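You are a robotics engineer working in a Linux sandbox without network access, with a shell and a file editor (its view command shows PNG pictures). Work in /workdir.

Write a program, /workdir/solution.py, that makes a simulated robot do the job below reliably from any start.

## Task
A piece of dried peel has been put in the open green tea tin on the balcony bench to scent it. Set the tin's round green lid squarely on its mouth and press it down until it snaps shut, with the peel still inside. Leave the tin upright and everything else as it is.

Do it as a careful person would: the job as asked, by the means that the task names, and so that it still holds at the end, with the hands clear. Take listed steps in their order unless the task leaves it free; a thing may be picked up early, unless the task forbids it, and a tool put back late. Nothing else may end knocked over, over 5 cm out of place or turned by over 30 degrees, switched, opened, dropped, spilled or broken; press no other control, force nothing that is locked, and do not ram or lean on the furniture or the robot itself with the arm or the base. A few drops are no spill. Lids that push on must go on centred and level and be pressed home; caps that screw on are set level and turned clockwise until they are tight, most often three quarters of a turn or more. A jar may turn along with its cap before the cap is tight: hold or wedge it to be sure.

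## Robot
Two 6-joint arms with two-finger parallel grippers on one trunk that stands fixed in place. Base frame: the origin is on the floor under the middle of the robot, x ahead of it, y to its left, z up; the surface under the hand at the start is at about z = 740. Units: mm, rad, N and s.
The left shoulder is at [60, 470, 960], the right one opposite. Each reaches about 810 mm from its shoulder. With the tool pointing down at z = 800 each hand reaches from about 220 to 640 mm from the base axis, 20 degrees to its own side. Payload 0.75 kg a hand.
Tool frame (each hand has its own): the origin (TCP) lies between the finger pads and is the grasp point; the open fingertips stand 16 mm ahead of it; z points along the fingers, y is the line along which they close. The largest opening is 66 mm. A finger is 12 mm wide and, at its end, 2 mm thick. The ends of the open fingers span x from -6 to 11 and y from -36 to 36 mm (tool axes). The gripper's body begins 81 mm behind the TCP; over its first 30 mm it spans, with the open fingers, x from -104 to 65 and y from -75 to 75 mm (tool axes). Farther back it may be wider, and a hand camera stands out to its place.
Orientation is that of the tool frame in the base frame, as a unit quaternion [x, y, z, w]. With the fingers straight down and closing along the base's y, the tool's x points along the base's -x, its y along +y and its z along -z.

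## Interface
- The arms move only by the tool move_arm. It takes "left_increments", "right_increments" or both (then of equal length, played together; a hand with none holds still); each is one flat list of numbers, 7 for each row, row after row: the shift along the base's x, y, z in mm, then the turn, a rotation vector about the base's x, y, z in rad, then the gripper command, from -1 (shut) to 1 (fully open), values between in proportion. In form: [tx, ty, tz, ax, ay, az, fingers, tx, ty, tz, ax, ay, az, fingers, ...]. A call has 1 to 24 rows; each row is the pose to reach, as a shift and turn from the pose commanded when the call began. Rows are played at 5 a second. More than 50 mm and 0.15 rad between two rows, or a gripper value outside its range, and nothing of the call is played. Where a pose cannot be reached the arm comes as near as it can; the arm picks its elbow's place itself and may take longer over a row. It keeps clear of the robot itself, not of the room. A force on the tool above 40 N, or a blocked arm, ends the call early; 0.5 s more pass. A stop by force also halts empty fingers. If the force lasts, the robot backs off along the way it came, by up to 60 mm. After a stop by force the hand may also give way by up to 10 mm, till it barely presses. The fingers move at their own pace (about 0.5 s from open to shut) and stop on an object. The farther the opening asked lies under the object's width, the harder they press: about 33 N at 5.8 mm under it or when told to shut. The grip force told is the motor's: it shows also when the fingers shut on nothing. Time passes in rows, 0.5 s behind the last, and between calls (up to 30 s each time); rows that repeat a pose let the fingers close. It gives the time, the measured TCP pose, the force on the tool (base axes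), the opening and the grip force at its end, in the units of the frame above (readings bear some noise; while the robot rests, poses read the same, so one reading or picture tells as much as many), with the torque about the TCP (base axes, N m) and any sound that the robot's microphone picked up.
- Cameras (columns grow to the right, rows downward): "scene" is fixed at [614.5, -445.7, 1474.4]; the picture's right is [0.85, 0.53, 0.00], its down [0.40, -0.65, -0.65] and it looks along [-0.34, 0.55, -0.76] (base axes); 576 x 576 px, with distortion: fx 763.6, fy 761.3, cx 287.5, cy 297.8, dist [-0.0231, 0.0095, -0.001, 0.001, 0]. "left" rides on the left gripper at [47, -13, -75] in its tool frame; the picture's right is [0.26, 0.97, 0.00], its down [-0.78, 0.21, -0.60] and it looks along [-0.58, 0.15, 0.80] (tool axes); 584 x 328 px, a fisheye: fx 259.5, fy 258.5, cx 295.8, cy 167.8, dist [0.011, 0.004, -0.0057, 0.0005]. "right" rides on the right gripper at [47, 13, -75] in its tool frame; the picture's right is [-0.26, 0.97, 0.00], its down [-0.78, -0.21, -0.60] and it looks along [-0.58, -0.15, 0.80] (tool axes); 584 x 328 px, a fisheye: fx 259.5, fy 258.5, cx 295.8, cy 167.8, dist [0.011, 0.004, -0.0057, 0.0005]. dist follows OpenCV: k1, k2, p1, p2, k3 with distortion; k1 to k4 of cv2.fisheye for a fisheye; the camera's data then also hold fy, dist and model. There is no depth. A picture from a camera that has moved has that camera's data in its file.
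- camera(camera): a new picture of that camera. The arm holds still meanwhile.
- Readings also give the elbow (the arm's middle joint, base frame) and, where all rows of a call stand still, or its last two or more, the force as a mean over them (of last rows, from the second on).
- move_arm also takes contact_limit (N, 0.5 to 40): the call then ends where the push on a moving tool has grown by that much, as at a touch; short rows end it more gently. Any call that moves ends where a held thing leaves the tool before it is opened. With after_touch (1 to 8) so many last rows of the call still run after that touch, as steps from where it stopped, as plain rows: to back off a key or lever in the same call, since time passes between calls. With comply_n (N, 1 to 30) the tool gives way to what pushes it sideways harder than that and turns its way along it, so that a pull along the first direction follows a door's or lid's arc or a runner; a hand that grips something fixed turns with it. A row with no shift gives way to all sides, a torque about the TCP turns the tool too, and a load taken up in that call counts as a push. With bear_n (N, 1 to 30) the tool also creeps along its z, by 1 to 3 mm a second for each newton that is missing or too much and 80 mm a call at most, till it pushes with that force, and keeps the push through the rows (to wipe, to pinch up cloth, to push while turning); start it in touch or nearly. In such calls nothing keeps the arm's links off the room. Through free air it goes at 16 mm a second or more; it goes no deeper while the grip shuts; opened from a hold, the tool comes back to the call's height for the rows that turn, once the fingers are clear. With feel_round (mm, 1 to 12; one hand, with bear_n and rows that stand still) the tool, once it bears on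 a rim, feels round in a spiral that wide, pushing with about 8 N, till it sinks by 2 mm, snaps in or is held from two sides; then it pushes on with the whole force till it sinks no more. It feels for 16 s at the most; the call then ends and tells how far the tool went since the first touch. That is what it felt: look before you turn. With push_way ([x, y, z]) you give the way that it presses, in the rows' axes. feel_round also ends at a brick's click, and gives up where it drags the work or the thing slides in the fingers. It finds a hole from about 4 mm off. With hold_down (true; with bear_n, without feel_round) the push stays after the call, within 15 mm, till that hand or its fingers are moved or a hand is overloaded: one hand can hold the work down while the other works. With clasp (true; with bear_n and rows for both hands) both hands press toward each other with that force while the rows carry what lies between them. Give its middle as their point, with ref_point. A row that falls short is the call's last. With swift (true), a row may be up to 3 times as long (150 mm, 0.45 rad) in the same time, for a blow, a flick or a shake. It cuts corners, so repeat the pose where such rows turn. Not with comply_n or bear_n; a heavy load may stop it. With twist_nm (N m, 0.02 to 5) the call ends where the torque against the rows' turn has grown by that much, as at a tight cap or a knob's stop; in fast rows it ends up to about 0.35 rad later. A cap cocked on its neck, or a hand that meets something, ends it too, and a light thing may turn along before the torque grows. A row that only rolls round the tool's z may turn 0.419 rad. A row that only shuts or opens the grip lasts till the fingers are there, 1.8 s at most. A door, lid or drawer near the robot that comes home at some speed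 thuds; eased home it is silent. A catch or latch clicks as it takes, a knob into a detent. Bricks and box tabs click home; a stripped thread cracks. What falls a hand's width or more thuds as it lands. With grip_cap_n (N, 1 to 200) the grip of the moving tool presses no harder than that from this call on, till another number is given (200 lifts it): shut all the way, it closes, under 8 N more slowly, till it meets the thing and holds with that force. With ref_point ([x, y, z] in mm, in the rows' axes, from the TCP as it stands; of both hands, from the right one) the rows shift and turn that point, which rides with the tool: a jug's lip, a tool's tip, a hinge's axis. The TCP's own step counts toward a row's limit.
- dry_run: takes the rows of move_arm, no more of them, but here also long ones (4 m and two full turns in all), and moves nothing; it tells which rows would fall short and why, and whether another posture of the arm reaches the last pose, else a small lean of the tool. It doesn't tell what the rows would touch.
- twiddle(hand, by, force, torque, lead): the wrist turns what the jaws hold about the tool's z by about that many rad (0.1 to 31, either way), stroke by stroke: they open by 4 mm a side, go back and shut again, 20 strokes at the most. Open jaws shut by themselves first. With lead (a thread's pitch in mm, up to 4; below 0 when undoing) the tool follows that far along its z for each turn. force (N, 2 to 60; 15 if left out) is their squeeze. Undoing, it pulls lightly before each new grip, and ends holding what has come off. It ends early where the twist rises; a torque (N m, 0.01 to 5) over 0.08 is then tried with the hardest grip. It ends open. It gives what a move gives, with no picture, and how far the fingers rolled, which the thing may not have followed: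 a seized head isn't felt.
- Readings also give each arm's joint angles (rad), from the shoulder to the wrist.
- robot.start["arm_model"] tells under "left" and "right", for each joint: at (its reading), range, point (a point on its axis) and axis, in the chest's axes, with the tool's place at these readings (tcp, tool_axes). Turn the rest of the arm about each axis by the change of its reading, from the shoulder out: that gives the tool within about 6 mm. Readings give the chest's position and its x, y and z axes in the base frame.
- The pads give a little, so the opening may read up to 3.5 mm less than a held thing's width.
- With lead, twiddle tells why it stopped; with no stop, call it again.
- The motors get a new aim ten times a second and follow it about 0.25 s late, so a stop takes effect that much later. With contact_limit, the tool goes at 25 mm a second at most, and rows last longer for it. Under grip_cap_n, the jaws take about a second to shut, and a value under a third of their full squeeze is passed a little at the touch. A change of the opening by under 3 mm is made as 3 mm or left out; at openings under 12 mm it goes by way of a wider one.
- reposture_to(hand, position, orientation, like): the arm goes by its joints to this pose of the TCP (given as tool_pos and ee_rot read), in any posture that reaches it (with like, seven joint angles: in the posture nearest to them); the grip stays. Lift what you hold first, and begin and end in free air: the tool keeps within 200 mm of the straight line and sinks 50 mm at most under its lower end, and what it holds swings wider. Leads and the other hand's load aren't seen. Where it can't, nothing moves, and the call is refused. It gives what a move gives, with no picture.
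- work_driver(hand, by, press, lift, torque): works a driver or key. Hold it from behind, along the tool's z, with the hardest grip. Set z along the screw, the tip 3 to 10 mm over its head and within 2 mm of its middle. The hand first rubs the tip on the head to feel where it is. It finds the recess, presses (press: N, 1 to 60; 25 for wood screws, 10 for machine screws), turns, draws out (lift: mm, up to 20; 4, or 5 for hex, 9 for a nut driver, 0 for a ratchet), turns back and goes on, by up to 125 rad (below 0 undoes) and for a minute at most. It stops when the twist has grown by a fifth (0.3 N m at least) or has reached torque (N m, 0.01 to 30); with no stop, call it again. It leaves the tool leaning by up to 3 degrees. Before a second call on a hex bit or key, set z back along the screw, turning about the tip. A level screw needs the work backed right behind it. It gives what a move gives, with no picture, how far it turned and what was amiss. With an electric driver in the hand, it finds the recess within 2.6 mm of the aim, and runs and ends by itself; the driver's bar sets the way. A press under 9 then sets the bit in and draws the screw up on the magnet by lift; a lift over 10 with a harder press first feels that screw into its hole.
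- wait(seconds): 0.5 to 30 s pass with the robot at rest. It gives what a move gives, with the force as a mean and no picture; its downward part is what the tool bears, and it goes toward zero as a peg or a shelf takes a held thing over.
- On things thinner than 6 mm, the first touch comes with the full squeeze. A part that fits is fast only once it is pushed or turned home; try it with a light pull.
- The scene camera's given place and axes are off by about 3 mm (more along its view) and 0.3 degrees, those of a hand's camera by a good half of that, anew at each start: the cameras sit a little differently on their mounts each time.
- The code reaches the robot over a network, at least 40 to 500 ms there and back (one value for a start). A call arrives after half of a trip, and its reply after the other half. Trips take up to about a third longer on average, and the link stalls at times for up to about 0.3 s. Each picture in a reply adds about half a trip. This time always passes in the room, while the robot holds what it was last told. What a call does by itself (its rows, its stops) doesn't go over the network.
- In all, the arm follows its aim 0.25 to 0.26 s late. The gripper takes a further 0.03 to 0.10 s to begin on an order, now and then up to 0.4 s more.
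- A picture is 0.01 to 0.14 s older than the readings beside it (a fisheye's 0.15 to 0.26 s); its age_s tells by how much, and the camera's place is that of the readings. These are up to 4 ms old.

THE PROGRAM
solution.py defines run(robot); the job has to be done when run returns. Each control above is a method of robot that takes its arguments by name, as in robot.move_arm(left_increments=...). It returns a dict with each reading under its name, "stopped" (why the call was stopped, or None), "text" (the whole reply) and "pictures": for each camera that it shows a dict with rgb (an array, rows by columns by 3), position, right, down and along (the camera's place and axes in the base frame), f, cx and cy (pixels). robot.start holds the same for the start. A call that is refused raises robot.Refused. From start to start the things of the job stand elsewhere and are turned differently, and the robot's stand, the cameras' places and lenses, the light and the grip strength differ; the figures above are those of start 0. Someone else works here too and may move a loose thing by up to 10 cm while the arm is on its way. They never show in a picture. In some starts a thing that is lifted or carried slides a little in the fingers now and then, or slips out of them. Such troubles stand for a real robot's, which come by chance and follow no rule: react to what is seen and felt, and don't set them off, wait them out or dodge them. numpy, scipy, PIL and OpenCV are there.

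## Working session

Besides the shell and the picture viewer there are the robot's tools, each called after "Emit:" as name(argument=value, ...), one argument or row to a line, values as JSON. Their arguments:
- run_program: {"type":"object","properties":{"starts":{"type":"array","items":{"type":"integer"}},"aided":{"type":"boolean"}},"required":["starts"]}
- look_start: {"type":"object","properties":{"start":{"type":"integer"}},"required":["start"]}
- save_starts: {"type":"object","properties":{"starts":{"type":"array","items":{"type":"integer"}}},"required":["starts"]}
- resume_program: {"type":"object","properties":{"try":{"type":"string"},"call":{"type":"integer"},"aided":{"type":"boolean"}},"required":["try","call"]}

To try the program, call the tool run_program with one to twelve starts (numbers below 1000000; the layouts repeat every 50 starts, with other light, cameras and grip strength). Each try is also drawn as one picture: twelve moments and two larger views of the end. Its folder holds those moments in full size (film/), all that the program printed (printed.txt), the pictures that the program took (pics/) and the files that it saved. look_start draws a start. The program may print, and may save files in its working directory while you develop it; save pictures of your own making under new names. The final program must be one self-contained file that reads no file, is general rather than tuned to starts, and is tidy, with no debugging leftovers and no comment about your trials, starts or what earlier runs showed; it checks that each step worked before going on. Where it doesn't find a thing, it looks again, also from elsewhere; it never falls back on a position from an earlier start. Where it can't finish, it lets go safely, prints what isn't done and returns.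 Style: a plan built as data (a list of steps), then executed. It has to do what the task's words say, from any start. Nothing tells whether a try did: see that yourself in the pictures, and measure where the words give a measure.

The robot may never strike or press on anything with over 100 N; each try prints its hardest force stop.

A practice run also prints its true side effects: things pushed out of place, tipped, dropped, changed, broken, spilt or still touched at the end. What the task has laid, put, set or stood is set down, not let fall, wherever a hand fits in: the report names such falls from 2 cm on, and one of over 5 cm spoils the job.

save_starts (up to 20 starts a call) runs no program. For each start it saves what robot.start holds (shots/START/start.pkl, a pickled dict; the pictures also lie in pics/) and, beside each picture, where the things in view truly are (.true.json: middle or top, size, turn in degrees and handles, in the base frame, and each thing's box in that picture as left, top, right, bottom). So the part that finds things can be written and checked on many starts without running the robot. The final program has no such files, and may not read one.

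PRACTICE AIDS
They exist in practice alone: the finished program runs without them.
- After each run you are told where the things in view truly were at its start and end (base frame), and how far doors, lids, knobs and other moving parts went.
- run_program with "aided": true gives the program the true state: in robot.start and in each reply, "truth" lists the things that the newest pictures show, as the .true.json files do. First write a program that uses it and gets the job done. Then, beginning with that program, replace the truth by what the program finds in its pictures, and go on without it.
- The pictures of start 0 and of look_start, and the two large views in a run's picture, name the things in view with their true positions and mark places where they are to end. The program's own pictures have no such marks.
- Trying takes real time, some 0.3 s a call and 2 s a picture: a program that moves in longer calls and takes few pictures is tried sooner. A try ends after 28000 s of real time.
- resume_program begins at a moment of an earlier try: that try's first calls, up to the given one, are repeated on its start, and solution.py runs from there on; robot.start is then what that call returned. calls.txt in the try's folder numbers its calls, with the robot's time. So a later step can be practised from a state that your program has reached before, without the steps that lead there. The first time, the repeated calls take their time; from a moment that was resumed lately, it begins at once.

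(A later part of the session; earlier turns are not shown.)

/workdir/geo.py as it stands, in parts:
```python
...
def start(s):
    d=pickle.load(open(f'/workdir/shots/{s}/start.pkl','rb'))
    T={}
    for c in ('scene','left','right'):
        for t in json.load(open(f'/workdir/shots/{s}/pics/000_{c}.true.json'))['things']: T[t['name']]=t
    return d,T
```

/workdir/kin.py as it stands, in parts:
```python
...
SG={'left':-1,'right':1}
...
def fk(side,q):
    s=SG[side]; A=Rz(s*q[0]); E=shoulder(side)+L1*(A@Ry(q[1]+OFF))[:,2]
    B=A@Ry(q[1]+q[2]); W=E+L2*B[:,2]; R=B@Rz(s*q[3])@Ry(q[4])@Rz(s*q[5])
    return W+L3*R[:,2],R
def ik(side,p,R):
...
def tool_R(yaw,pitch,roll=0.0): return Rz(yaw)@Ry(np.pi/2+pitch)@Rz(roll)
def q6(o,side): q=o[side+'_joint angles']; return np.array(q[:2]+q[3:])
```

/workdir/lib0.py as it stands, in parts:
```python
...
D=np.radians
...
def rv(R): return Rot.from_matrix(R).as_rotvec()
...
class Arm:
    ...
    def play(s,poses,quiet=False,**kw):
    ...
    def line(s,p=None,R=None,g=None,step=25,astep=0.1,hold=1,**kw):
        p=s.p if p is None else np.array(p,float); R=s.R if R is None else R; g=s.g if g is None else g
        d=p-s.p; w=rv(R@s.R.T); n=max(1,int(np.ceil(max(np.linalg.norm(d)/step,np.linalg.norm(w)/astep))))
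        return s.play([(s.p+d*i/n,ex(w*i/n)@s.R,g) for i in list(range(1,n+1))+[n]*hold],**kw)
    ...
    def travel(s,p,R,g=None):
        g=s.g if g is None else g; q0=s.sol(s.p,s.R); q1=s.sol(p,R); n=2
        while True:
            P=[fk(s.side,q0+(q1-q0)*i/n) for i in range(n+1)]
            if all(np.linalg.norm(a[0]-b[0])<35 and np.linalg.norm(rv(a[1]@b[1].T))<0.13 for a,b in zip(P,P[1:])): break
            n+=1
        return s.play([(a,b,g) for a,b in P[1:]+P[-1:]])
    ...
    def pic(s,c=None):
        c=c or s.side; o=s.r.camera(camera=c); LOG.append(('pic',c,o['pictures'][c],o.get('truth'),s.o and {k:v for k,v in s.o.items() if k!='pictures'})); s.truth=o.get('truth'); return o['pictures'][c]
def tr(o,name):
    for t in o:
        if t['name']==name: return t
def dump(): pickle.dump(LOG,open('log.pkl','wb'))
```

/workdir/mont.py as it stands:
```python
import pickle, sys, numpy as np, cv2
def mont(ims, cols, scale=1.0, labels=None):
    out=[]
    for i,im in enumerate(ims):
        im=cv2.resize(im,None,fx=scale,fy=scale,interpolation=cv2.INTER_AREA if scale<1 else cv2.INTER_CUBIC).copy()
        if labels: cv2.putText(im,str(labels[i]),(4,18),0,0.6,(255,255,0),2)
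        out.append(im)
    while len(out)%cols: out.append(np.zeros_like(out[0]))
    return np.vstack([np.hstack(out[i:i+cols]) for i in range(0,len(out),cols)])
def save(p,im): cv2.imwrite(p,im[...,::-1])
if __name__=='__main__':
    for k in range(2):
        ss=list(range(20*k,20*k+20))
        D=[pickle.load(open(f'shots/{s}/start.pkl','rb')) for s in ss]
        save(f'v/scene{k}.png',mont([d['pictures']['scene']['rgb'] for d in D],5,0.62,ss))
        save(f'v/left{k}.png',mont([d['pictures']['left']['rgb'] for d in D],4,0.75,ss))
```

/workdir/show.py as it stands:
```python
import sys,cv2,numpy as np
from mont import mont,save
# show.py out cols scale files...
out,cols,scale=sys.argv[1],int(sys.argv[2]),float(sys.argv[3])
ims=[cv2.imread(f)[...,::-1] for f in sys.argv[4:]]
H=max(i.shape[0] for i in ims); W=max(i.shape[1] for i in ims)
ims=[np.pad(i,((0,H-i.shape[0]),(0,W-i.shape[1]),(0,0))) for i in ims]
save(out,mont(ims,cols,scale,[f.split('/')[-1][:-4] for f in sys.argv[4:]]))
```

```bash
cd /workdir; cat >> lib0.py <<'E'
FR=np.array([2.3,17,6.5,2.5,3,2.5])*1e-3
def servo(s,p,R,g=None,n=4,tol=0.7,step=15,quiet=True,**kw):
    g=s.g if g is None else g
    if not hasattr(s,'slack'): s.slack=np.zeros(6)
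    for it in range(n):
        near=lambda p,R:min(ik(s.side,p,R),key=lambda q:np.abs(q-s.q).sum())
        qm=near(s.mp,s.mR); qc=near(s.p,s.R); qt=near(p,R); d=qt-qm
        if np.linalg.norm(s.mp-p)<tol and np.linalg.norm(rv(R@s.mR.T))<0.008 and g==s.g: break
        act=np.abs(d)>np.array([.8,.8,1.2,2,2,3])*1e-3
        take=np.where(act,np.sign(d)*FR-s.slack,0); d=d*act
        m=max(1,int(np.ceil(max(np.linalg.norm(s.mp-p)/step,np.linalg.norm(rv(R@s.mR.T))/0.08))))
        P=[(*fk(s.side,qc+take),g)]+[(*fk(s.side,qc+take+d*i/m),g) for i in list(range(1,m+1))+[m]]
        o=s.play(P,quiet=True,**kw)
        dq=near(s.mp,s.mR)-qm
        s.slack=np.where(np.abs(dq)>2e-3,np.sign(dq)*FR,np.clip(s.slack+take+d-dq,-FR,FR))
        if not quiet: print('   it',it,s.mp-p,np.degrees(rv(s.mR@R.T)),s.F)
        if o['stopped']: break
    print(s.side[0],'servo t',s.o['time_s'],it,'at',s.mp,'err',s.mp-p,np.degrees(rv(s.mR@R.T)),'F',s.F,'gap',s.gap)
Arm.servo=servo
def T(a,name):
    t=tr(a.o['truth'],name) if 'truth' in a.o else None
    return t
def st(a,tag=''):
    t=a.o['truth']; l=tr(t,'lid'); n=tr(t,'green tea tin')
    print('  *',tag,'lid',l and (l['centre'],l['tilt'],l['foot_top_z']),'tin',n and (n['centre'],n['tilt']))
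def look_R(side,cam,target,yaw):
    """tool pose that puts the hand camera at cam looking at target a little above the fingertips"""
    d=np.array(target)-cam; pitch=np.arctan2(-d[2],np.hypot(d[0],d[1])); yaw=np.arctan2(d[1],d[0])
    R=tool_R(yaw,pitch+D(20),0); return cam-R@np.array([47,13*SG[side],-75]),R
E
cat > e2.py <<'E'
def run(robot):
    lid=np.array(tr(robot.start['truth'],'lid')['centre']); tin=np.array(tr(robot.start['truth'],'green tea tin')['centre'])
    L=Arm(robot,'left'); Rr=Arm(robot,'right'); R=tool_R(0,D(26),D(-90))
    L.travel(lid+[-80,0,150],R,0.0)
    L.servo(lid+[-80,0,30],R,quiet=False)
    L.servo(lid+[-65,0,12],R,quiet=False)
    L.servo(lid+[-44,0,2],R,quiet=False); L.pic()
    L.servo(L.mp+[0,0,6],R,g=-0.45,n=1)
    L.servo(L.mp+[0,0,30],R,g=-1,n=1,step=6); L.pic(); st(L)
    L.line(L.p+[0,0,120],tool_R(0,D(5),D(-90))); st(L)
    yaw=D(-25); f=np.array([np.cos(yaw),np.sin(yaw),0]); R=tool_R(yaw,D(6),D(-90))
    top=np.array([tin[0],tin[1],867.])
    p,Rv=look_R('right',top+[-90,-170,70],top,0); Rr.travel(p,Rv)
    L.line(top-47*f+[0,0,70],R); L.pic(); Rr.pic(); st(L)
    for h,fw in ((35,5),(20,5),(12,5),(7,4),(6,0)):
        for k in range(2):
            c=np.array(T(L,'lid')['centre']); L.servo(L.mp+top+fw*f+[0,0,h]-c,R); st(L,h)
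        L.pic(); Rr.pic()
    L.servo(L.mp+[0,0,1],R,g=-0.6,n=1); st(L,'open'); L.pic(); Rr.pic()
    for k in range(5):
        L.servo(L.mp-4*f,R); st(L,'back'); Rr.pic()
    L.servo(L.mp-30*f,R); st(L,'away'); L.pic(); Rr.pic()
    dump()
E
cat kin.py lib0.py e2.py > solution.py
```

```text
(no output)
```

Emit:
run_program(
  starts=[7],
  aided=true,
)

```text
start 7: the program ran to its end; ended at 129 s after 105 calls; force stops 0; side effects: tea caddy/cap is still touched; picture: runs/005_start7/film.png
truly, at the start (base frame, mm): green tea tin middle [530.0, -112.0, 803.0], turned 90.0 degrees; lid middle [510.0, 80.0, 777.0], turned 90.0 degrees; laundry soap middle [510.0, 80.0, 756.0], turned 90.0 degrees; iron heat dial middle [430.0, 395.0, 819.0], turned to 0.0 degrees (shut 0.0, open 270.0); dried peel middle [530.0, -112.0, 749.0], turned 90.0 degrees; clothes peg middle [350.0, -392.0, 745.0], turned 120.0 degrees; iron middle [430.0, 380.0, 816.0], turned 90.0 degrees
truly, at the end (base frame, mm): green tea tin middle [511.0, -96.0, 811.0], turned 90.0 degrees; lid middle [494.0, -88.0, 883.0], turned 75.0 degrees; laundry soap middle [505.0, 80.0, 756.0], turned 87.0 degrees; clothes peg middle [629.0, -357.0, 749.0], turned 90.0 degrees; clothes peg middle [655.0, -359.0, 749.0], turned 91.0 degrees; clothes peg middle [350.0, -392.0, 745.0], turned 120.0 degrees; clothes peg middle [680.0, -353.0, 749.0], turned 90.0 degrees; clothes peg middle [629.0, -425.0, 749.0], turned 92.0 degrees; peg basket middle [650.0, -422.0, 765.0], turned 90.0 degrees; clothes peg middle [655.0, -431.0, 749.0], turned 88.0 degrees; clothes peg middle [681.0, -425.0, 749.0], turned 92.0 degrees; clothes peg middle [654.0, -501.0, 749.0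], turned 90.0 degrees; clothes peg middle [680.0, -495.0, 749.0], turned 89.0 degrees; spring onion pot middle [730.0, 220.0, 919.0], turned 90.0 degrees; clothes peg middle [706.0, -498.0, 749.0], turned 90.0 degrees
truly, parts that move: iron heat dial turns from 0 (shut) to 270 (open) degrees: 0 at the start, 0 to 0 on the way, 0 at the end
ap 7.1
  * 12 lid ([535.0, -113.0, 878.0], 15, [858.0, 898.0]) tin ([530.0, -112.0, 804.0], 0)
l servo t 73.2 3 at [ 493.  -100.1  888.3] err [-0.43 -0.19  1.2 ] [-0.26  0.05  0.14] F [-8.5 18.   5.6] gap 7.1
  * 12 lid ([534.0, -115.0, 880.0], 15, [860.0, 899.0]) tin ([530.0, -112.0, 803.0], 0)
l servo t 78.9 3 at [493.1 -99.7 882. ] err [ 0.47 -0.91 -0.3 ] [-0.1   0.07 -0.38] F [ 10.9 -19.9  -6.9] gap 7.1
  * 7 lid ([534.0, -115.0, 874.0], 14, [855.0, 893.0]) tin ([530.0, -111.0, 803.0], 0)
l servo t 84.1 3 at [493.1 -97.8 881.5] err [ 0.37  0.59 -0.5 ] [-0.15  0.02  0.02] F [-5.9 12.1  4.8] gap 7.1
  * 7 lid ([534.0, -113.0, 874.0], 13, [857.0, 892.0]) tin ([529.0, -110.0, 803.0], 0)
l servo t 89.9 3 at [487.6 -98.  879.8] err [-1.5 -1.2 -0.7] [-0.32  0.12 -0.37] F [ 0.9 -5.8  2.8] gap 7.1
  * 6 lid ([528.0, -113.0, 873.0], 12, [856.0, 890.0]) tin ([527.0, -108.0, 803.0], 0)
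l servo t 95.1 3 at [489.  -97.1 879.4] err [-0.6 -0.1 -0.4] [-0.29 -0.07  0.03] F [  9.1 -18.9  -8.1] gap 7.1
  * 6 lid ([530.0, -112.0, 873.0], 12, [856.0, 890.0]) tin ([527.0, -108.0, 803.0], 0)
l servo t 97.0 0 at [490.  -96.6 882. ] err [1.  0.5 1.6] [ 0.   -0.07 -0.03] F [  4.9 -10.8  -6.6] gap 12.6
  * open lid ([530.0, -112.0, 873.0], 12, [856.0, 890.0]) tin ([527.0, -108.0, 804.0], 0)
l servo t 102.8 3 at [486.8 -94.5 880.7] err [ 0.43  0.41 -1.3 ] [0.17 0.12 0.08] F [-9.7 20.4  6.9] gap 13.3
  * back lid ([529.0, -111.0, 872.0], 11, [856.0, 888.0]) tin ([527.0, -108.0, 803.0], 0)
l servo t 105.7 2 at [483.2 -92.4 880.5] err [ 0.03  0.41 -0.2 ] [-0.09  0.24  0.25] F [  8.3 -14.6  -8.1] gap 12.9
  * back lid ([526.0, -109.0, 873.0], 9, [859.0, 888.0]) tin ([525.0, -107.0, 805.0], 2)
l servo t 111.3 3 at [479.4 -89.4 879.2] err [-0.17  1.31 -1.3 ] [ 0.07 -0.03  0.01] F [ 4.5 -6.3  2. ] gap 13.3
  * back lid ([525.0, -104.0, 873.0], 8, [861.0, 886.0]) tin ([526.0, -106.0, 805.0], 2)
l servo t 116.8 3 at [475.8 -87.8 880. ] err [ 0.03 -0.09  0.8 ] [-0.23 -0.02 -0.15] F [-7.5 13.2  6.1] gap 13.3
  * back lid ([522.0, -102.0, 874.0], 7, [862.0, 887.0]) tin ([525.0, -104.0, 805.0], 3)
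l servo t 122.3 3 at [472.8 -86.6 881.8] err [ 0.63 -0.49  1.8 ] [-0.2   0.09 -0.04] F [-0.3  1.9 -7.5] gap 13.3
  * back lid ([519.0, -101.0, 876.0], 7, [864.0, 889.0]) tin ([523.0, -103.0, 806.0], 4)
l servo t 128.0 3 at [445.7 -75.8 884.7] err [ 0.09 -1.88  2.9 ] [-0.49  0.1  -0.07] F [-4.3 10.2  4.3] gap 13.3
  * away lid ([494.0, -88.0, 883.0], 4, [875.0, 891.0]) tin ([510.0, -96.0, 811.0], 16)
```

```bash
cd /workdir; head -42 runs/005_start7/printed.txt | cut -c1-130;  P=runs/005_start7/pics; python3 show.py v/a.png 3 1 $(ls $P/*_left.png | sed -n '4,5p;7p;9,11p') $(ls $P/*_right.png | sed -n '2p;5p;7,8p;11p;14p')
```

```text
l t 9.6 at [431.4  81.3 934.4] err [1.4 1.3 7.4] [ 0.34 -0.93  1.45] F [ 1.2 -3.2  4. ] gap 33.0 0.1
   it 0 [ -4.9   6.6 -10.7] [ 1.35  1.25 -0.02] [ 2.1 -3.6  4.5]
   it 1 [-0.3 -1.3 -3.3] [ 0.2   0.24 -0.16] [-2.8  1.  -7.7]
   it 2 [0.1 0.7 0.5] [-0.07  0.06 -0.04] [  6.4 -12.9 -11.5]
   it 3 [-0.3 -1.7  2.4] [-0.34 -0.17 -0.21] [-4.1 12.5  5.9]
l servo t 16.4 3 at [429.7  78.3 809.4] err [-0.3 -1.7  2.4] [-0.34 -0.17 -0.21] F [-4.1 12.5  5.9] gap 33.0
   it 0 [-0.4  1.  -0.2] [ 0.11  0.02 -0.03] [-6.9 11.6  8.4]
   it 1 [ 0.4 -0.6  0.2] [-0.  -0.1  0. ] [-7.8 11.7  6.2]
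   it 2 [ 0.6 -0.4  0.1] [-0.   -0.01  0.  ] [ 4.5 -8.7 -8.4]
   it 3 [ 0.1  1.4 -0.8] [0.14 0.13 0.09] [  3.9 -10.8  -9.8]
l servo t 21.8 3 at [445.1  81.4 788.2] err [ 0.1  1.4 -0.8] [0.14 0.13 0.09] F [  3.9 -10.8  -9.8] gap 33.0
   it 0 [0.4 0.7 0.4] [-0.13 -0.05  0.21] [-7.9 10.2  6.8]
   it 1 [-0.3 -0.9 -0.1] [-0.11 -0.12  0.03] [-4.8  8.   6.1]
   it 2 [ 0.2  1.  -1.2] [-0.09  0.13  0.14] [  6.4 -13.6 -10.9]
   it 3 [-0.8  1.3 -2. ] [ 0.22  0.35 -0.05] [ 3.6 -6.2 -9.7]
l servo t 27.1 3 at [465.2  81.3 777. ] err [-0.8  1.3 -2. ] [ 0.22  0.35 -0.05] F [ 3.6 -6.2 -9.7] gap 33.0
l servo t 28.7 0 at [464.9  80.4 782.3] err [-0.3 -0.9 -0.7] [-0.11  0.02  0.03] F [  8.6 -12.  -12.7] gap 18.0
l servo t 30.8 0 at [465.   80.4 813.1] err [0.1 0.  0.8] [-0.18 -0.05 -0.02] F [  8.3 -13.5 -11.3] gap 7.5
  *  lid ([505.0, 79.0, 794.0], 29, [766.0, 822.0]) tin ([530.0, -112.0, 803.0], 0)
l t 33.0 at [466.8  76.4 931.3] err [ -0.31   1.76 -15.65] [2.05 0.68 1.  ] F [  8.6 -12.6  -8.6] gap 7.1 23.4
  *  lid ([513.0, 79.0, 920.0], 15, [900.0, 941.0]) tin ([530.0, -112.0, 803.0], 0)
r t 37.7 at [ 490.6 -209.7  931.1] err [-1.91  0.91  6.3 ] [0.74 0.27 1.22] F [1.  0.1 5.7] gap 66.0 0.1
l t 40.0 at [486.3 -89.3 935.4] err [-1.1   2.84 -1.6 ] [ 0.41 -0.35  1.05] F [-11.2  18.2   5.1] gap 7.1 23.1
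  *  lid ([528.0, -103.0, 927.0], 14, [908.0, 946.0]) tin ([530.0, -112.0, 803.0], 0)
l servo t 46.1 3 at [ 491.6 -101.   911. ] err [-1.23 -0.59  0.6 ] [-0.2   0.09 -0.04] F [ 3.5 -4.4  1.2] gap 7.1
  * 35 lid ([532.0, -116.0, 903.0], 14, [885.0, 922.0]) tin ([530.0, -112.0, 803.0], 0)
l servo t 51.3 3 at [493.3 -98.9 908.1] err [-0.83  0.21 -1.9 ] [0.02 0.22 0.13] F [-0.5  1.9  1.9] gap 7.1
  * 35 lid ([534.0, -114.0, 900.0], 14, [881.0, 919.0]) tin ([530.0, -112.0, 803.0], 0)
l servo t 57.1 3 at [492.6 -99.4 892. ] err [-1.23 -0.39 -3.1 ] [ 0.33 -0.14 -0.29] F [  9.2 -17.4  -9.3] gap 7.1
  * 20 lid ([533.0, -114.0, 884.0], 14, [865.0, 903.0]) tin ([530.0, -112.0, 803.0], 0)
l servo t 62.2 3 at [ 493.5 -100.8  896.4] err [-0.63 -1.29  1.4 ] [-0.06 -0.29 -0.39] F [ 2.1 -5.9  1.5] gap 7.1
  * 20 lid ([534.0, -116.0, 888.0], 14, [869.0, 907.0]) tin ([530.0, -112.0, 803.0], 0)
l servo t 68.0 3 at [493.9 -98.8 886.1] err [-0.13  0.11 -1.3 ] [ 0.31 -0.08  0.22] F [  6.1 -14.6  -8.3] gap 7.1
  * 12 lid ([535.0, -113.0, 878.0], 15, [858.0, 898.0]) tin ([530.0, -112.0, 804.0], 0)
l servo t 73.2 3 at [ 493.  -100.1  888.3] err [-0.43 -0.19  1.2 ] [-0.26  0.05  0.14] F [-8.5 18.   5.6] gap 7.1
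  * 12 lid ([534.0, -115.0, 880.0], 15, [860.0, 899.0]) tin ([530.0, -112.0, 803.0], 0)
l servo t 78.9 3 at [493.1 -99.7 882. ] err [ 0.47 -0.91 -0.3 ] [-0.1   0.07 -0.38] F [ 10.9 -19.9  -6.9] gap 7.1
  * 7 lid ([534.0, -115.0, 874.0], 14, [855.0, 893.0]) tin ([530.0, -111.0, 803.0], 0)
l servo t 84.1 3 at [493.1 -97.8 881.5] err [ 0.37  0.59 -0.5 ] [-0.15  0.02  0.02] F [-5.9 12.1  4.8] gap 7.1
  * 7 lid ([534.0, -113.0, 874.0], 13, [857.0, 892.0]) tin ([529.0, -110.0, 803.0], 0)
l servo t 89.9 3 at [487.6 -98.  879.8] err [-1.5 -1.2 -0.7] [-0.32  0.12 -0.37] F [ 0.9 -5.8  2.8] gap 7.1
  * 6 lid ([528.0, -113.0, 873.0], 12, [856.0, 890.0]) tin ([527.0, -108.0, 803.0], 0)
```

View /workdir/v/a.png

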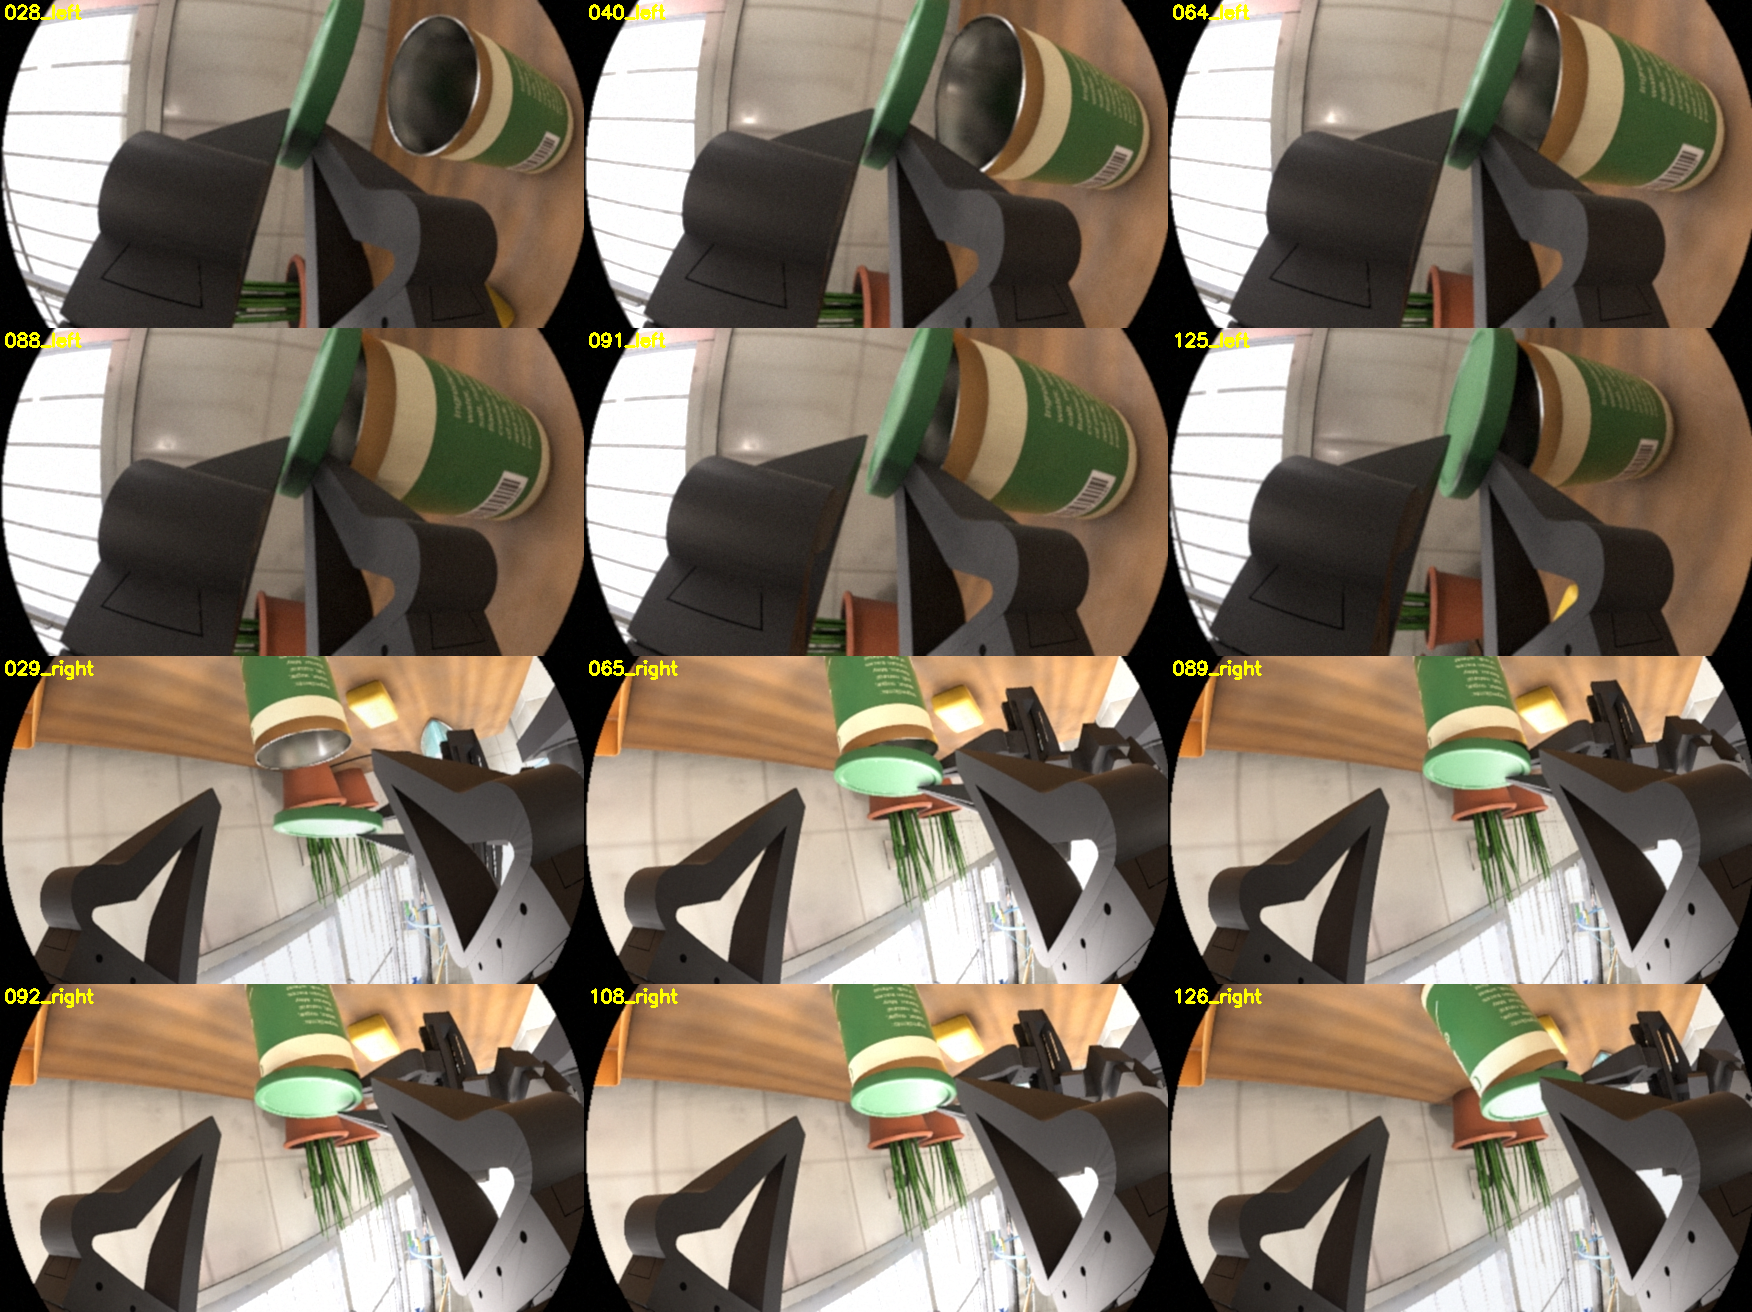

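```bash
cd /workdir; cat > t3.py <<'E'
import pickle,sys,numpy as np
from kin import *
import matplotlib
E
python3 t3.py 2>&1 | tail -1; cat > t3.py <<'E'
import pickle,sys,numpy as np
from kin import *
from scipy.spatial.transform import Rotation as Rot
np.set_printoptions(precision=1, suppress=True, linewidth=200,formatter={'float':lambda x:f'{x:6.1f}'})
log=pickle.load(open(sys.argv[1],'rb')); prev=None; rows=[]
for e in log:
    if e[0]!='move' or e[1]!='left': continue
    _,side,p,R,g,o=e; q=q6(o,side); near=lambda p,R:min(ik(side,p,R),key=lambda x:np.abs(x-q).sum())
    qc=near(p,R); q=near(np.array(o[side+'_tool_pos']),Rot.from_quat(o[side+'_ee_rot']).as_matrix())
    if prev is not None: rows.append(np.r_[(q-qc)*1000,(q-prev)*1000])
    prev=q
rows=np.array(rows)
for r in rows[17:48]: print(' | '.join(f'{r[j]:5.1f} {r[6+j]:5.1f}' for j in range(6)))
E
python3 t3.py runs/005_start7/log.pkl
```

```text
ModuleNotFoundError: No module named 'matplotlib'
  7.3  -9.3 |   2.9 121.4 |   1.8 -100.2 |  21.1 -16.9 |  22.7 -22.7 | -17.5  22.0
  4.4   4.1 |  49.6 -22.6 | -14.3  13.0 |  21.4  -4.3 |  23.0   0.3 | -20.2  -2.7
  6.2  -4.6 |  48.6 -13.8 | -15.2   2.3 |  24.2   2.8 |  17.4  -5.6 | -24.3   4.9
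  3.8   5.0 |  12.7  -0.9 | -12.7   2.5 |  30.5  -1.8 |  12.1   7.0 | -22.3   2.0
  8.2  -5.5 |  11.9  -0.8 | -13.9   1.3 |  30.6  -6.9 |  20.0  -0.2 | -22.1   0.2
  6.6  -1.6 |  11.7   1.2 | -14.7  -0.8 |  29.3  -1.3 |  19.7  -0.2 | -24.2  -2.0
  2.0   0.2 |  11.7  -0.1 | -15.6   1.1 |  26.7  -2.6 |  17.7  -2.0 | -30.2   3.6
  3.7   3.3 |  13.4   1.7 | -13.3   2.3 |  26.5   8.6 |  20.3   2.6 | -29.3   1.0
  7.4  -2.2 |   2.0  19.0 |   1.1  -6.0 |  22.5 -37.4 |  14.2   2.6 | -23.8  38.5
  3.0   1.1 |   6.2  13.8 |  -3.2  -5.7 |  14.0   5.6 |  14.8   6.8 | -11.1   1.3
  3.5   0.5 |  44.6   0.1 | -15.0   5.5 |  20.7  10.1 |  14.4  -0.4 | -20.3 -16.9
  3.8   0.3 |  48.3  -0.6 | -12.3   2.8 |  15.2 -17.0 |  14.8   0.4 | -19.6  14.9
  6.3  -2.2 |  49.4  -0.2 |  -3.6 -12.9 |  17.1  19.4 |  14.9   0.0 | -17.7 -11.7
  2.3   1.8 |  47.1  -3.4 | -10.4  10.5 |  21.0  -7.9 |  14.6  -0.3 | -18.4   7.4
  4.1   1.8 |  11.1   0.2 |  -0.6  -9.4 |  25.5   4.5 |  15.4   0.8 | -21.0 -11.9
  6.5  -2.2 |  10.1   1.0 | -13.0   3.8 |  19.1 -14.7 |  18.4  -4.3 | -19.7  13.9
  6.5  -0.0 |  -1.5   3.6 |   1.2  -0.0 |  19.7  -1.6 |  12.9   8.4 | -22.4   9.0
  5.7  -0.9 |   1.7  14.8 |   2.7   0.3 |  14.3  -5.4 |  13.7   0.8 | -11.6  10.8
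  7.1   1.4 |  39.5   0.6 |  -0.8  -5.0 |  16.1  11.5 |  15.0   1.2 | -17.0 -18.5
  8.5   0.2 |  43.4   0.1 | -17.8  -0.5 |  27.7  -0.0 |  22.7   1.3 | -31.9   0.6
  5.9  -2.5 |  42.7  -1.7 |  -9.3   8.4 |  12.1 -18.6 |  22.2  -3.9 | -13.1  24.8
  2.9   4.5 |  41.5  -1.1 |   0.6 -12.6 |  18.2  26.6 |  19.4  -2.8 | -19.5 -30.2
  6.1  -2.9 |   6.6  -0.9 |  -9.5   6.0 |  16.5 -17.7 |   9.9  -0.2 | -15.4  20.5
  3.0   2.8 |   5.2   1.4 |   2.7  -3.7 |  15.5  10.7 |  12.3   6.0 |  -9.9  -8.6
  7.3  -1.4 |  -0.4   1.3 |  -6.5  11.6 |  14.3 -21.8 |  15.9   7.1 |  -8.2  22.1
  7.6   0.3 |  -3.8   2.3 |   6.2  -4.1 |  12.0   9.0 |  25.0  -0.4 |  -6.3  -9.7
  7.3  -0.2 |  -1.1   6.0 |  -1.7  -7.9 |  22.1   2.4 |  25.2  -2.9 | -20.1  -5.7
  5.6  -1.7 |  34.1  -1.4 | -16.5   6.4 |  19.6 -12.6 |  17.8  -7.4 | -18.7  15.1
  4.8   3.3 |  36.2   0.4 | -14.0   6.5 |  10.9   1.6 |  16.6  12.4 | -11.7  -1.9
  8.7  -2.4 |  37.8  -0.5 |  -3.5  -5.0 |  17.5  10.4 |  18.2  -9.2 | -17.3  -5.6
  6.8  -1.9 |  36.4  -2.9 | -13.7   5.2 |  22.6  -6.4 |  14.7   6.8 | -21.0   4.9
```

```bash
cd /workdir; sed -i 's/^FR=.*/FR=np.array([1.6,16,4.5,2,2,2])*1e-3/; s/n=4,tol=0.7/n=3,tol=1.1/; s/<0.008 and/<0.02 and/; s/act=np.abs(d)>.*/act=np.abs(d)>np.array([1,1.2,2,8,4,8])*1e-3/' lib0.py
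sed -i "s/^    print(s.side\[0\],'servo t'/    if not quiet: print(s.side[0],'servo t'/" lib0.py
cat >> lib0.py <<'E'
def variant():
    import os
    for i in range(100):
        try: os.close(os.open(f'/tmp/var_{EXP}_{i}',os.O_CREAT|os.O_EXCL)); return i
        except FileExistsError: pass
def grab(robot,L):
    lid=np.array(tr(robot.start['truth'],'lid')['centre']); R=tool_R(0,D(26),D(-90))
    L.travel(lid+[-80,0,150],R,0.0)
    L.servo(lid+[-80,0,30],R); L.servo(lid+[-65,0,12],R); L.servo(lid+[-44,0,2],R); L.pic()
    L.servo(L.mp+[0,0,6],R,g=-0.45,n=1)
    L.servo(L.mp+[0,0,30],R,g=-1,n=1,step=6); L.pic()
    L.line(L.p+[0,0,120],tool_R(0,D(5),D(-90))); st(L,'lifted')
E
cat > e2.py <<'E'
EXP='a1'
def run(robot):
    v=variant(); print('variant',v)
    tin=np.array(tr(robot.start['truth'],'green tea tin')['centre'])
    L=Arm(robot,'left'); Rr=Arm(robot,'right'); grab(robot,L)
    pitch=[6,22,6][v%3]
    yaw=D(-25); f=np.array([np.cos(yaw),np.sin(yaw),0]); R=tool_R(yaw,D(pitch),D(-90))
    top=np.array([tin[0],tin[1],867.])
    p,Rv=look_R('right',top+[-30,-170,70],top,0); Rr.travel(p+[0,0,40],Rv); Rr.line(p)
    L.line(top-47*f+[0,0,90],R); L.pic(); st(L)
    path=[((35,4),(20,4),(12,4),(8,2)),((45,8),(30,8),(22,8),(19,5)),((35,-12),(20,-12),(14,-12))][v%3]
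    for h,fw in path:
        c=np.array(T(L,'lid')['centre']); L.servo(L.mp+top+fw*f+[0,0,h]-c,R); st(L,h)
    L.pic(); Rr.pic()
    if v%3==0:
        L.servo(L.mp+[0,0,3],R,g=-0.55,n=1); st(L,'open'); L.pic(); Rr.pic()
        L.line(L.p-40*f,step=45,hold=0); st(L,'away')
    if v%3==1:
        L.servo(L.mp+[0,0,1],R,g=-0.5,n=1); st(L,'open'); Rr.pic()
        L.servo(L.mp+[0,0,-7],R,g=-0.33,n=1); st(L,'lower'); L.pic(); Rr.pic()
        for k in range(4): L.servo(L.mp-5*R[:,2],R,n=1); st(L,'back'); Rr.pic()
        L.servo(L.mp-25*R[:,2],R,n=1); st(L,'away')
    if v%3==2:
        L.servo(L.mp,R,g=-0.5,n=1); st(L,'open'); Rr.pic()
        L.servo(L.mp,R,g=0.3,n=1); st(L,'open'); L.pic(); Rr.pic()
        L.servo(L.mp-35*f,R,n=1); st(L,'away')
    L.pic(); Rr.pic()
    dump()
E
cat kin.py lib0.py e2.py > solution.py
```

```text
(no output)
```

Emit:
run_program(
  starts=[7,7,7],
  aided=true,
)

```text
start 7: the program ran to its end; ended at 50 s after 34 calls; force stops 0; side effects: tea caddy/cap is still touched; picture: runs/006_start7/film.png
truly, at the start (base frame, mm): green tea tin middle [530.0, -112.0, 803.0], turned 90.0 degrees; lid middle [510.0, 80.0, 777.0], turned 90.0 degrees; laundry soap middle [510.0, 80.0, 756.0], turned 90.0 degrees; iron heat dial middle [430.0, 395.0, 819.0], turned to 0.0 degrees (shut 0.0, open 270.0); dried peel middle [530.0, -112.0, 749.0], turned 90.0 degrees; clothes peg middle [350.0, -392.0, 745.0], turned 120.0 degrees; iron middle [430.0, 380.0, 816.0], turned 90.0 degrees
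truly, at the end (base frame, mm): green tea tin middle [516.0, -102.0, 810.0], turned 91.0 degrees; lid middle [502.0, -94.0, 880.0], turned 71.0 degrees; laundry soap middle [507.0, 81.0, 756.0], turned 86.0 degrees; clothes peg middle [629.0, -357.0, 749.0], turned 90.0 degrees; clothes peg middle [655.0, -359.0, 749.0], turned 91.0 degrees; clothes peg middle [629.0, -425.0, 749.0], turned 92.0 degrees; peg basket middle [650.0, -422.0, 765.0], turned 90.0 degrees; clothes peg middle [655.0, -431.0, 749.0], turned 88.0 degrees; clothes peg middle [681.0, -425.0, 749.0], turned 92.0 degrees; clothes peg middle [680.0, -495.0, 749.0], turned 89.0 degrees; clothes peg middle [706.0, -498.0, 749.0], turned 90.0 degrees; spring onion pot middle [730.0, 220.0, 919.0], turned 90.0 degrees
truly, parts that move: iron heat dial turns from 0 (shut) to 270 (open) degrees: 0 at the start, 0 to 0 on the way, 0 at the end
variant 0
l t 9.8 at [431.3  81.2 934.4] err [1.3 1.2 7.4] [ 0.34 -0.93  1.45] F [ 0.8 -2.   4.2] gap 33.0 0.1
l t 26.7 at [470.2  76.5 930.5] err [  0.89   1.48 -15.86] [2.04 0.56 0.66] F [  8.9 -14.5  -8.2] gap 7.8 23.3
  * lifted lid ([518.0, 80.0, 922.0], 11, [906.0, 939.0]) tin ([530.0, -112.0, 803.0], 0)
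r t 30.9 at [ 525.7 -198.8  964.8] err [-2.25 -0.38  3.17] [0.49 1.01 1.06] F [-0.4 -0.3  4.6] gap 66.0 0.1
r t 32.2 at [ 526.4 -198.3  926.7] err [-1.55  0.12  5.07] [0.61 0.7  0.94] F [4.6 1.2 5.7] gap 66.0 0.1
l t 34.5 at [486.6 -90.6 955.8] err [-0.8   1.54 -1.2 ] [ 0.62 -0.4   0.81] F [-11.1  18.5   3. ] gap 7.5 22.6
  *  lid ([530.0, -105.0, 949.0], 11, [933.0, 965.0]) tin ([530.0, -112.0, 803.0], 0)
  * 35 lid ([534.0, -114.0, 901.0], 11, [885.0, 916.0]) tin ([530.0, -112.0, 803.0], 0)
  * 20 lid ([534.0, -113.0, 887.0], 11, [872.0, 903.0]) tin ([530.0, -112.0, 803.0], 0)
  * 12 lid ([533.0, -114.0, 880.0], 11, [864.0, 896.0]) tin ([530.0, -112.0, 803.0], 0)
  * 8 lid ([532.0, -113.0, 875.0], 11, [859.0, 891.0]) tin ([530.0, -112.0, 803.0], 0)
  * open lid ([532.0, -113.0, 873.0], 11, [857.0, 888.0]) tin ([530.0, -112.0, 803.0], 0)
l t 49.3 at [455.8 -81.9 880.4] err [  1.56   2.26 -25.58] [2.02 0.87 0.56] F [  9.7 -17.9  -9.7] gap 14.6 0.0
  * away lid ([503.0, -95.0, 879.0], 3, [872.0, 887.0]) tin ([517.0, -102.0, 810.0], 14)
```

Emit:
run_program(
  starts=[57,107],
  aided=true,
)

```text
start 57: the program crashed; ended at 29 s after 16 calls; force stops 0; side effects: tea caddy/cap is still touched; picture: runs/007_start57/film.png
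truly, at the start (base frame, mm): green tea tin middle [530.0, -112.0, 803.0], turned 90.0 degrees; lid middle [510.0, 80.0, 777.0], turned 90.0 degrees; laundry soap middle [510.0, 80.0, 756.0], turned 90.0 degrees; iron heat dial middle [430.0, 395.0, 819.0], turned to 0.0 degrees (shut 0.0, open 270.0); iron middle [430.0, 380.0, 816.0], turned 90.0 degrees; clothes peg middle [350.0, -392.0, 745.0], turned 120.0 degrees; mill water cup middle [460.0, -520.0, 783.0], turned 90.0 degrees; soaked bean cup middle [350.0, -540.0, 783.0], turned 90.0 degrees; clothes peg middle [604.0, -352.0, 749.0], turned 89.0 degrees; spring onion pot middle [730.0, 220.0, 919.0], turned 90.0 degrees; clothes peg middle [629.0, -357.0, 749.0], turned 90.0 degrees
truly, at the end (base frame, mm): green tea tin middle [530.0, -112.0, 803.0], turned 90.0 degrees; lid middle [517.0, 79.0, 920.0], turned 90.0 degrees; laundry soap middle [507.0, 81.0, 756.0], turned 87.0 degrees; spring onion pot middle [730.0, 220.0, 919.0], turned 90.0 degrees; iron heat dial middle [430.0, 395.0, 819.0], turned to 0.0 degrees (shut 0.0, open 270.0); iron middle [430.0, 380.0, 816.0], turned 90.0 degrees; clothes peg middle [350.0, -392.0, 745.0], turned 120.0 degrees; iron cord middle [659.0, 391.0, 772.0]; iron plug middle [838.0, 340.0, 950.0], turned -90.0 degrees; mill water cup middle [460.0, -520.0, 783.0], turned 90.0 degrees; soaked bean cup middle [350.0, -540.0, 783.0], turned 90.0 degrees; clothes peg middle [604.0, -352.0, 749.0], turned 89.0 degrees; clothes peg middle [629.0, -357.0, 749.0], turned 90.0 degrees
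truly, parts that move: iron heat dial turns from 0 (shut) to 270 (open) degrees: 0 at the start, 0 to 0 on the way, 0 at the end
variant 1
l t 9.4 at [431.6  80.6 932.8] err [1.6 0.6 5.8] [ 0.21 -0.64  1.19] F [ 1.6 -3.1  3.9] gap 33.0 0.2
l t 28.9 at [470.1  75.2 929. ] err [  0.19   0.04 -16.7 ] [1.87 0.84 0.84] F [ 6.6 -9.2 -8.2] gap 7.6 12.5
  * lifted lid ([517.0, 79.0, 920.0], 12, [903.0, 937.0]) tin ([530.0, -112.0, 803.0], 0)
Traceback (most recent call last):
  File "solution.py", line 120, in run
    p,Rv=look_R('right',top+[-30,-170,70],top,0); Rr.travel(p+[0,0,40],Rv); Rr.line(p)
                                                  ~~~~~~~~~^^^^^^^^^^^^^^^
  File "solution.py", line 62, in travel
    return s.play([(a,b,g) for a,b in P[1:]+P[-1:]])
           ~~~~~~^^^^^^^^^^^^^^^^^^^^^^^^^^^^^^^^^^^
  File "solution.py", line 40, in play
    o=s.r.move_arm(**{s.side+'_increments':[float(v) for v in rows]},**kw); s.read(o)
Refused: 1.003030303030303 is not a number from -1 to 1

start 107: the program ran to its end; ended at 50 s after 35 calls; force stops 0; side effects: tea caddy/cap is still touched; picture: runs/007_start107/film.png
truly, at the start (base frame, mm): green tea tin middle [530.0, -112.0, 803.0], turned 90.0 degrees; lid middle [510.0, 80.0, 777.0], turned 90.0 degrees; laundry soap middle [510.0, 80.0, 756.0], turned 90.0 degrees; iron heat dial middle [430.0, 395.0, 819.0], turned to 0.0 degrees (shut 0.0, open 270.0); rice bowl middle [330.0, -670.0, 768.0], turned -90.0 degrees; iron middle [430.0, 380.0, 816.0], turned 90.0 degrees; soaked bean cup middle [350.0, -540.0, 783.0], turned 90.0 degrees; stone bean mill runner stone middle [550.0, -992.0, 941.0], turned to 0.0 degrees (shut 0.0, open 360.0); spring onion pot middle [730.0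, 220.0, 919.0], turned 90.0 degrees; mill water cup middle [460.0, -520.0, 783.0], turned 90.0 degrees; stone bean mill middle [522.0, -1000.0, 906.0], turned -90.0 degrees; iron cord middle [659.0, 391.0, 772.0]
truly, at the end (base frame, mm): green tea tin middle [513.0, -104.0, 811.0], turned 89.0 degrees; lid middle [484.0, -90.0, 876.0], turned 63.0 degrees; laundry soap middle [505.0, 82.0, 756.0], turned 86.0 degrees; clothes peg middle [629.0, -357.0, 749.0], turned 90.0 degrees; clothes peg middle [655.0, -359.0, 749.0], turned 91.0 degrees; clothes peg middle [680.0, -353.0, 749.0], turned 90.0 degrees; clothes peg middle [629.0, -425.0, 749.0], turned 92.0 degrees; peg basket middle [650.0, -422.0, 765.0], turned 90.0 degrees; clothes peg middle [350.0, -392.0, 745.0], turned 120.0 degrees; clothes peg middle [655.0, -431.0, 749.0], turned 88.0 degrees; clothes peg middle [681.0, -425.0, 749.0], turned 92.0 degrees; mill water cup middle [460.0, -520.0, 783.0], turned 90.0 degrees; clothes peg middle [680.0, -495.0, 749.0], turned 89.0 degrees; clothes peg middle [706.0, -498.0, 749.0], turned 90.0 degrees; spring onion pot middle [730.0, 220.0, 919.0], turned 90.0 degrees; soaked bean cup middle [350.0, -540.0, 783.0], turned 90.0 degrees
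truly, parts that move: iron heat dial turns from 0 (shut) to 270 (open) degrees: 0 at the start, 0 to 0 on the way, 0 at the end; stone bean mill runner stone turns from 0 (shut) to 360 (open) degrees: 0 at the start, 0 to 0 on the way, 0 at the end
variant 2
l t 9.3 at [431.8  80.7 934. ] err [1.8 0.7 7. ] [ 0.11 -0.48  1.5 ] F [ 1.2 -2.3  3.8] gap 33.0 0.0
l t 25.7 at [468.5  78.9 927.6] err [ -0.4    1.24 -16.5 ] [2.05 0.68 1.  ] F [  8.5 -13.1  -9.3] gap 7.7 20.0
  * lifted lid ([515.0, 82.0, 919.0], 12, [902.0, 936.0]) tin ([530.0, -112.0, 803.0], 0)
r t 30.6 at [ 525.9 -201.1  963.1] err [-2.05 -2.68  1.47] [-0.07  0.48 -0.43] F [-10.4  -5.    2. ] gap 65.9 0.1
r t 31.8 at [ 528.7 -199.5  926.8] err [ 0.75 -1.08  5.17] [ 0.25 -0.46 -0.4 ] F [ 4.4 -0.5  6.2] gap 65.9 0.1
l t 34.0 at [486.9 -89.5 955.3] err [-0.5   2.64 -1.7 ] [ 0.52 -0.2   1.34] F [-11.7  18.9   3.4] gap 7.5 20.2
  *  lid ([529.0, -103.0, 948.0], 11, [932.0, 964.0]) tin ([530.0, -112.0, 803.0], 0)
  * 35 lid ([520.0, -107.0, 902.0], 11, [886.0, 918.0]) tin ([530.0, -112.0, 803.0], 0)
  * 20 lid ([518.0, -106.0, 884.0], 11, [868.0, 900.0]) tin ([530.0, -112.0, 803.0], 0)
  * 14 lid ([519.0, -108.0, 880.0], 11, [864.0, 896.0]) tin ([530.0, -112.0, 803.0], 0)
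  * open lid ([519.0, -107.0, 877.0], 11, [863.0, 890.0]) tin ([530.0, -112.0, 803.0], 0)
  * open lid ([518.0, -106.0, 873.0], 3, [866.0, 881.0]) tin ([530.0, -112.0, 803.0], 0)
  * away lid ([484.0, -90.0, 876.0], 8, [865.0, 887.0]) tin ([513.0, -104.0, 811.0], 16)
```

```bash
cd /workdir; P=runs/007_start107/pics; Q=runs/006_start7/pics; python3 show.py v/a.png 3 1 $(ls $P/*_left.png | tail -3) $(ls $P/*_right.png | tail -3) $(ls $Q/*_left.png | tail -2) $(ls $Q/*_right.png | tail -1)
```

```text
(no output)
```

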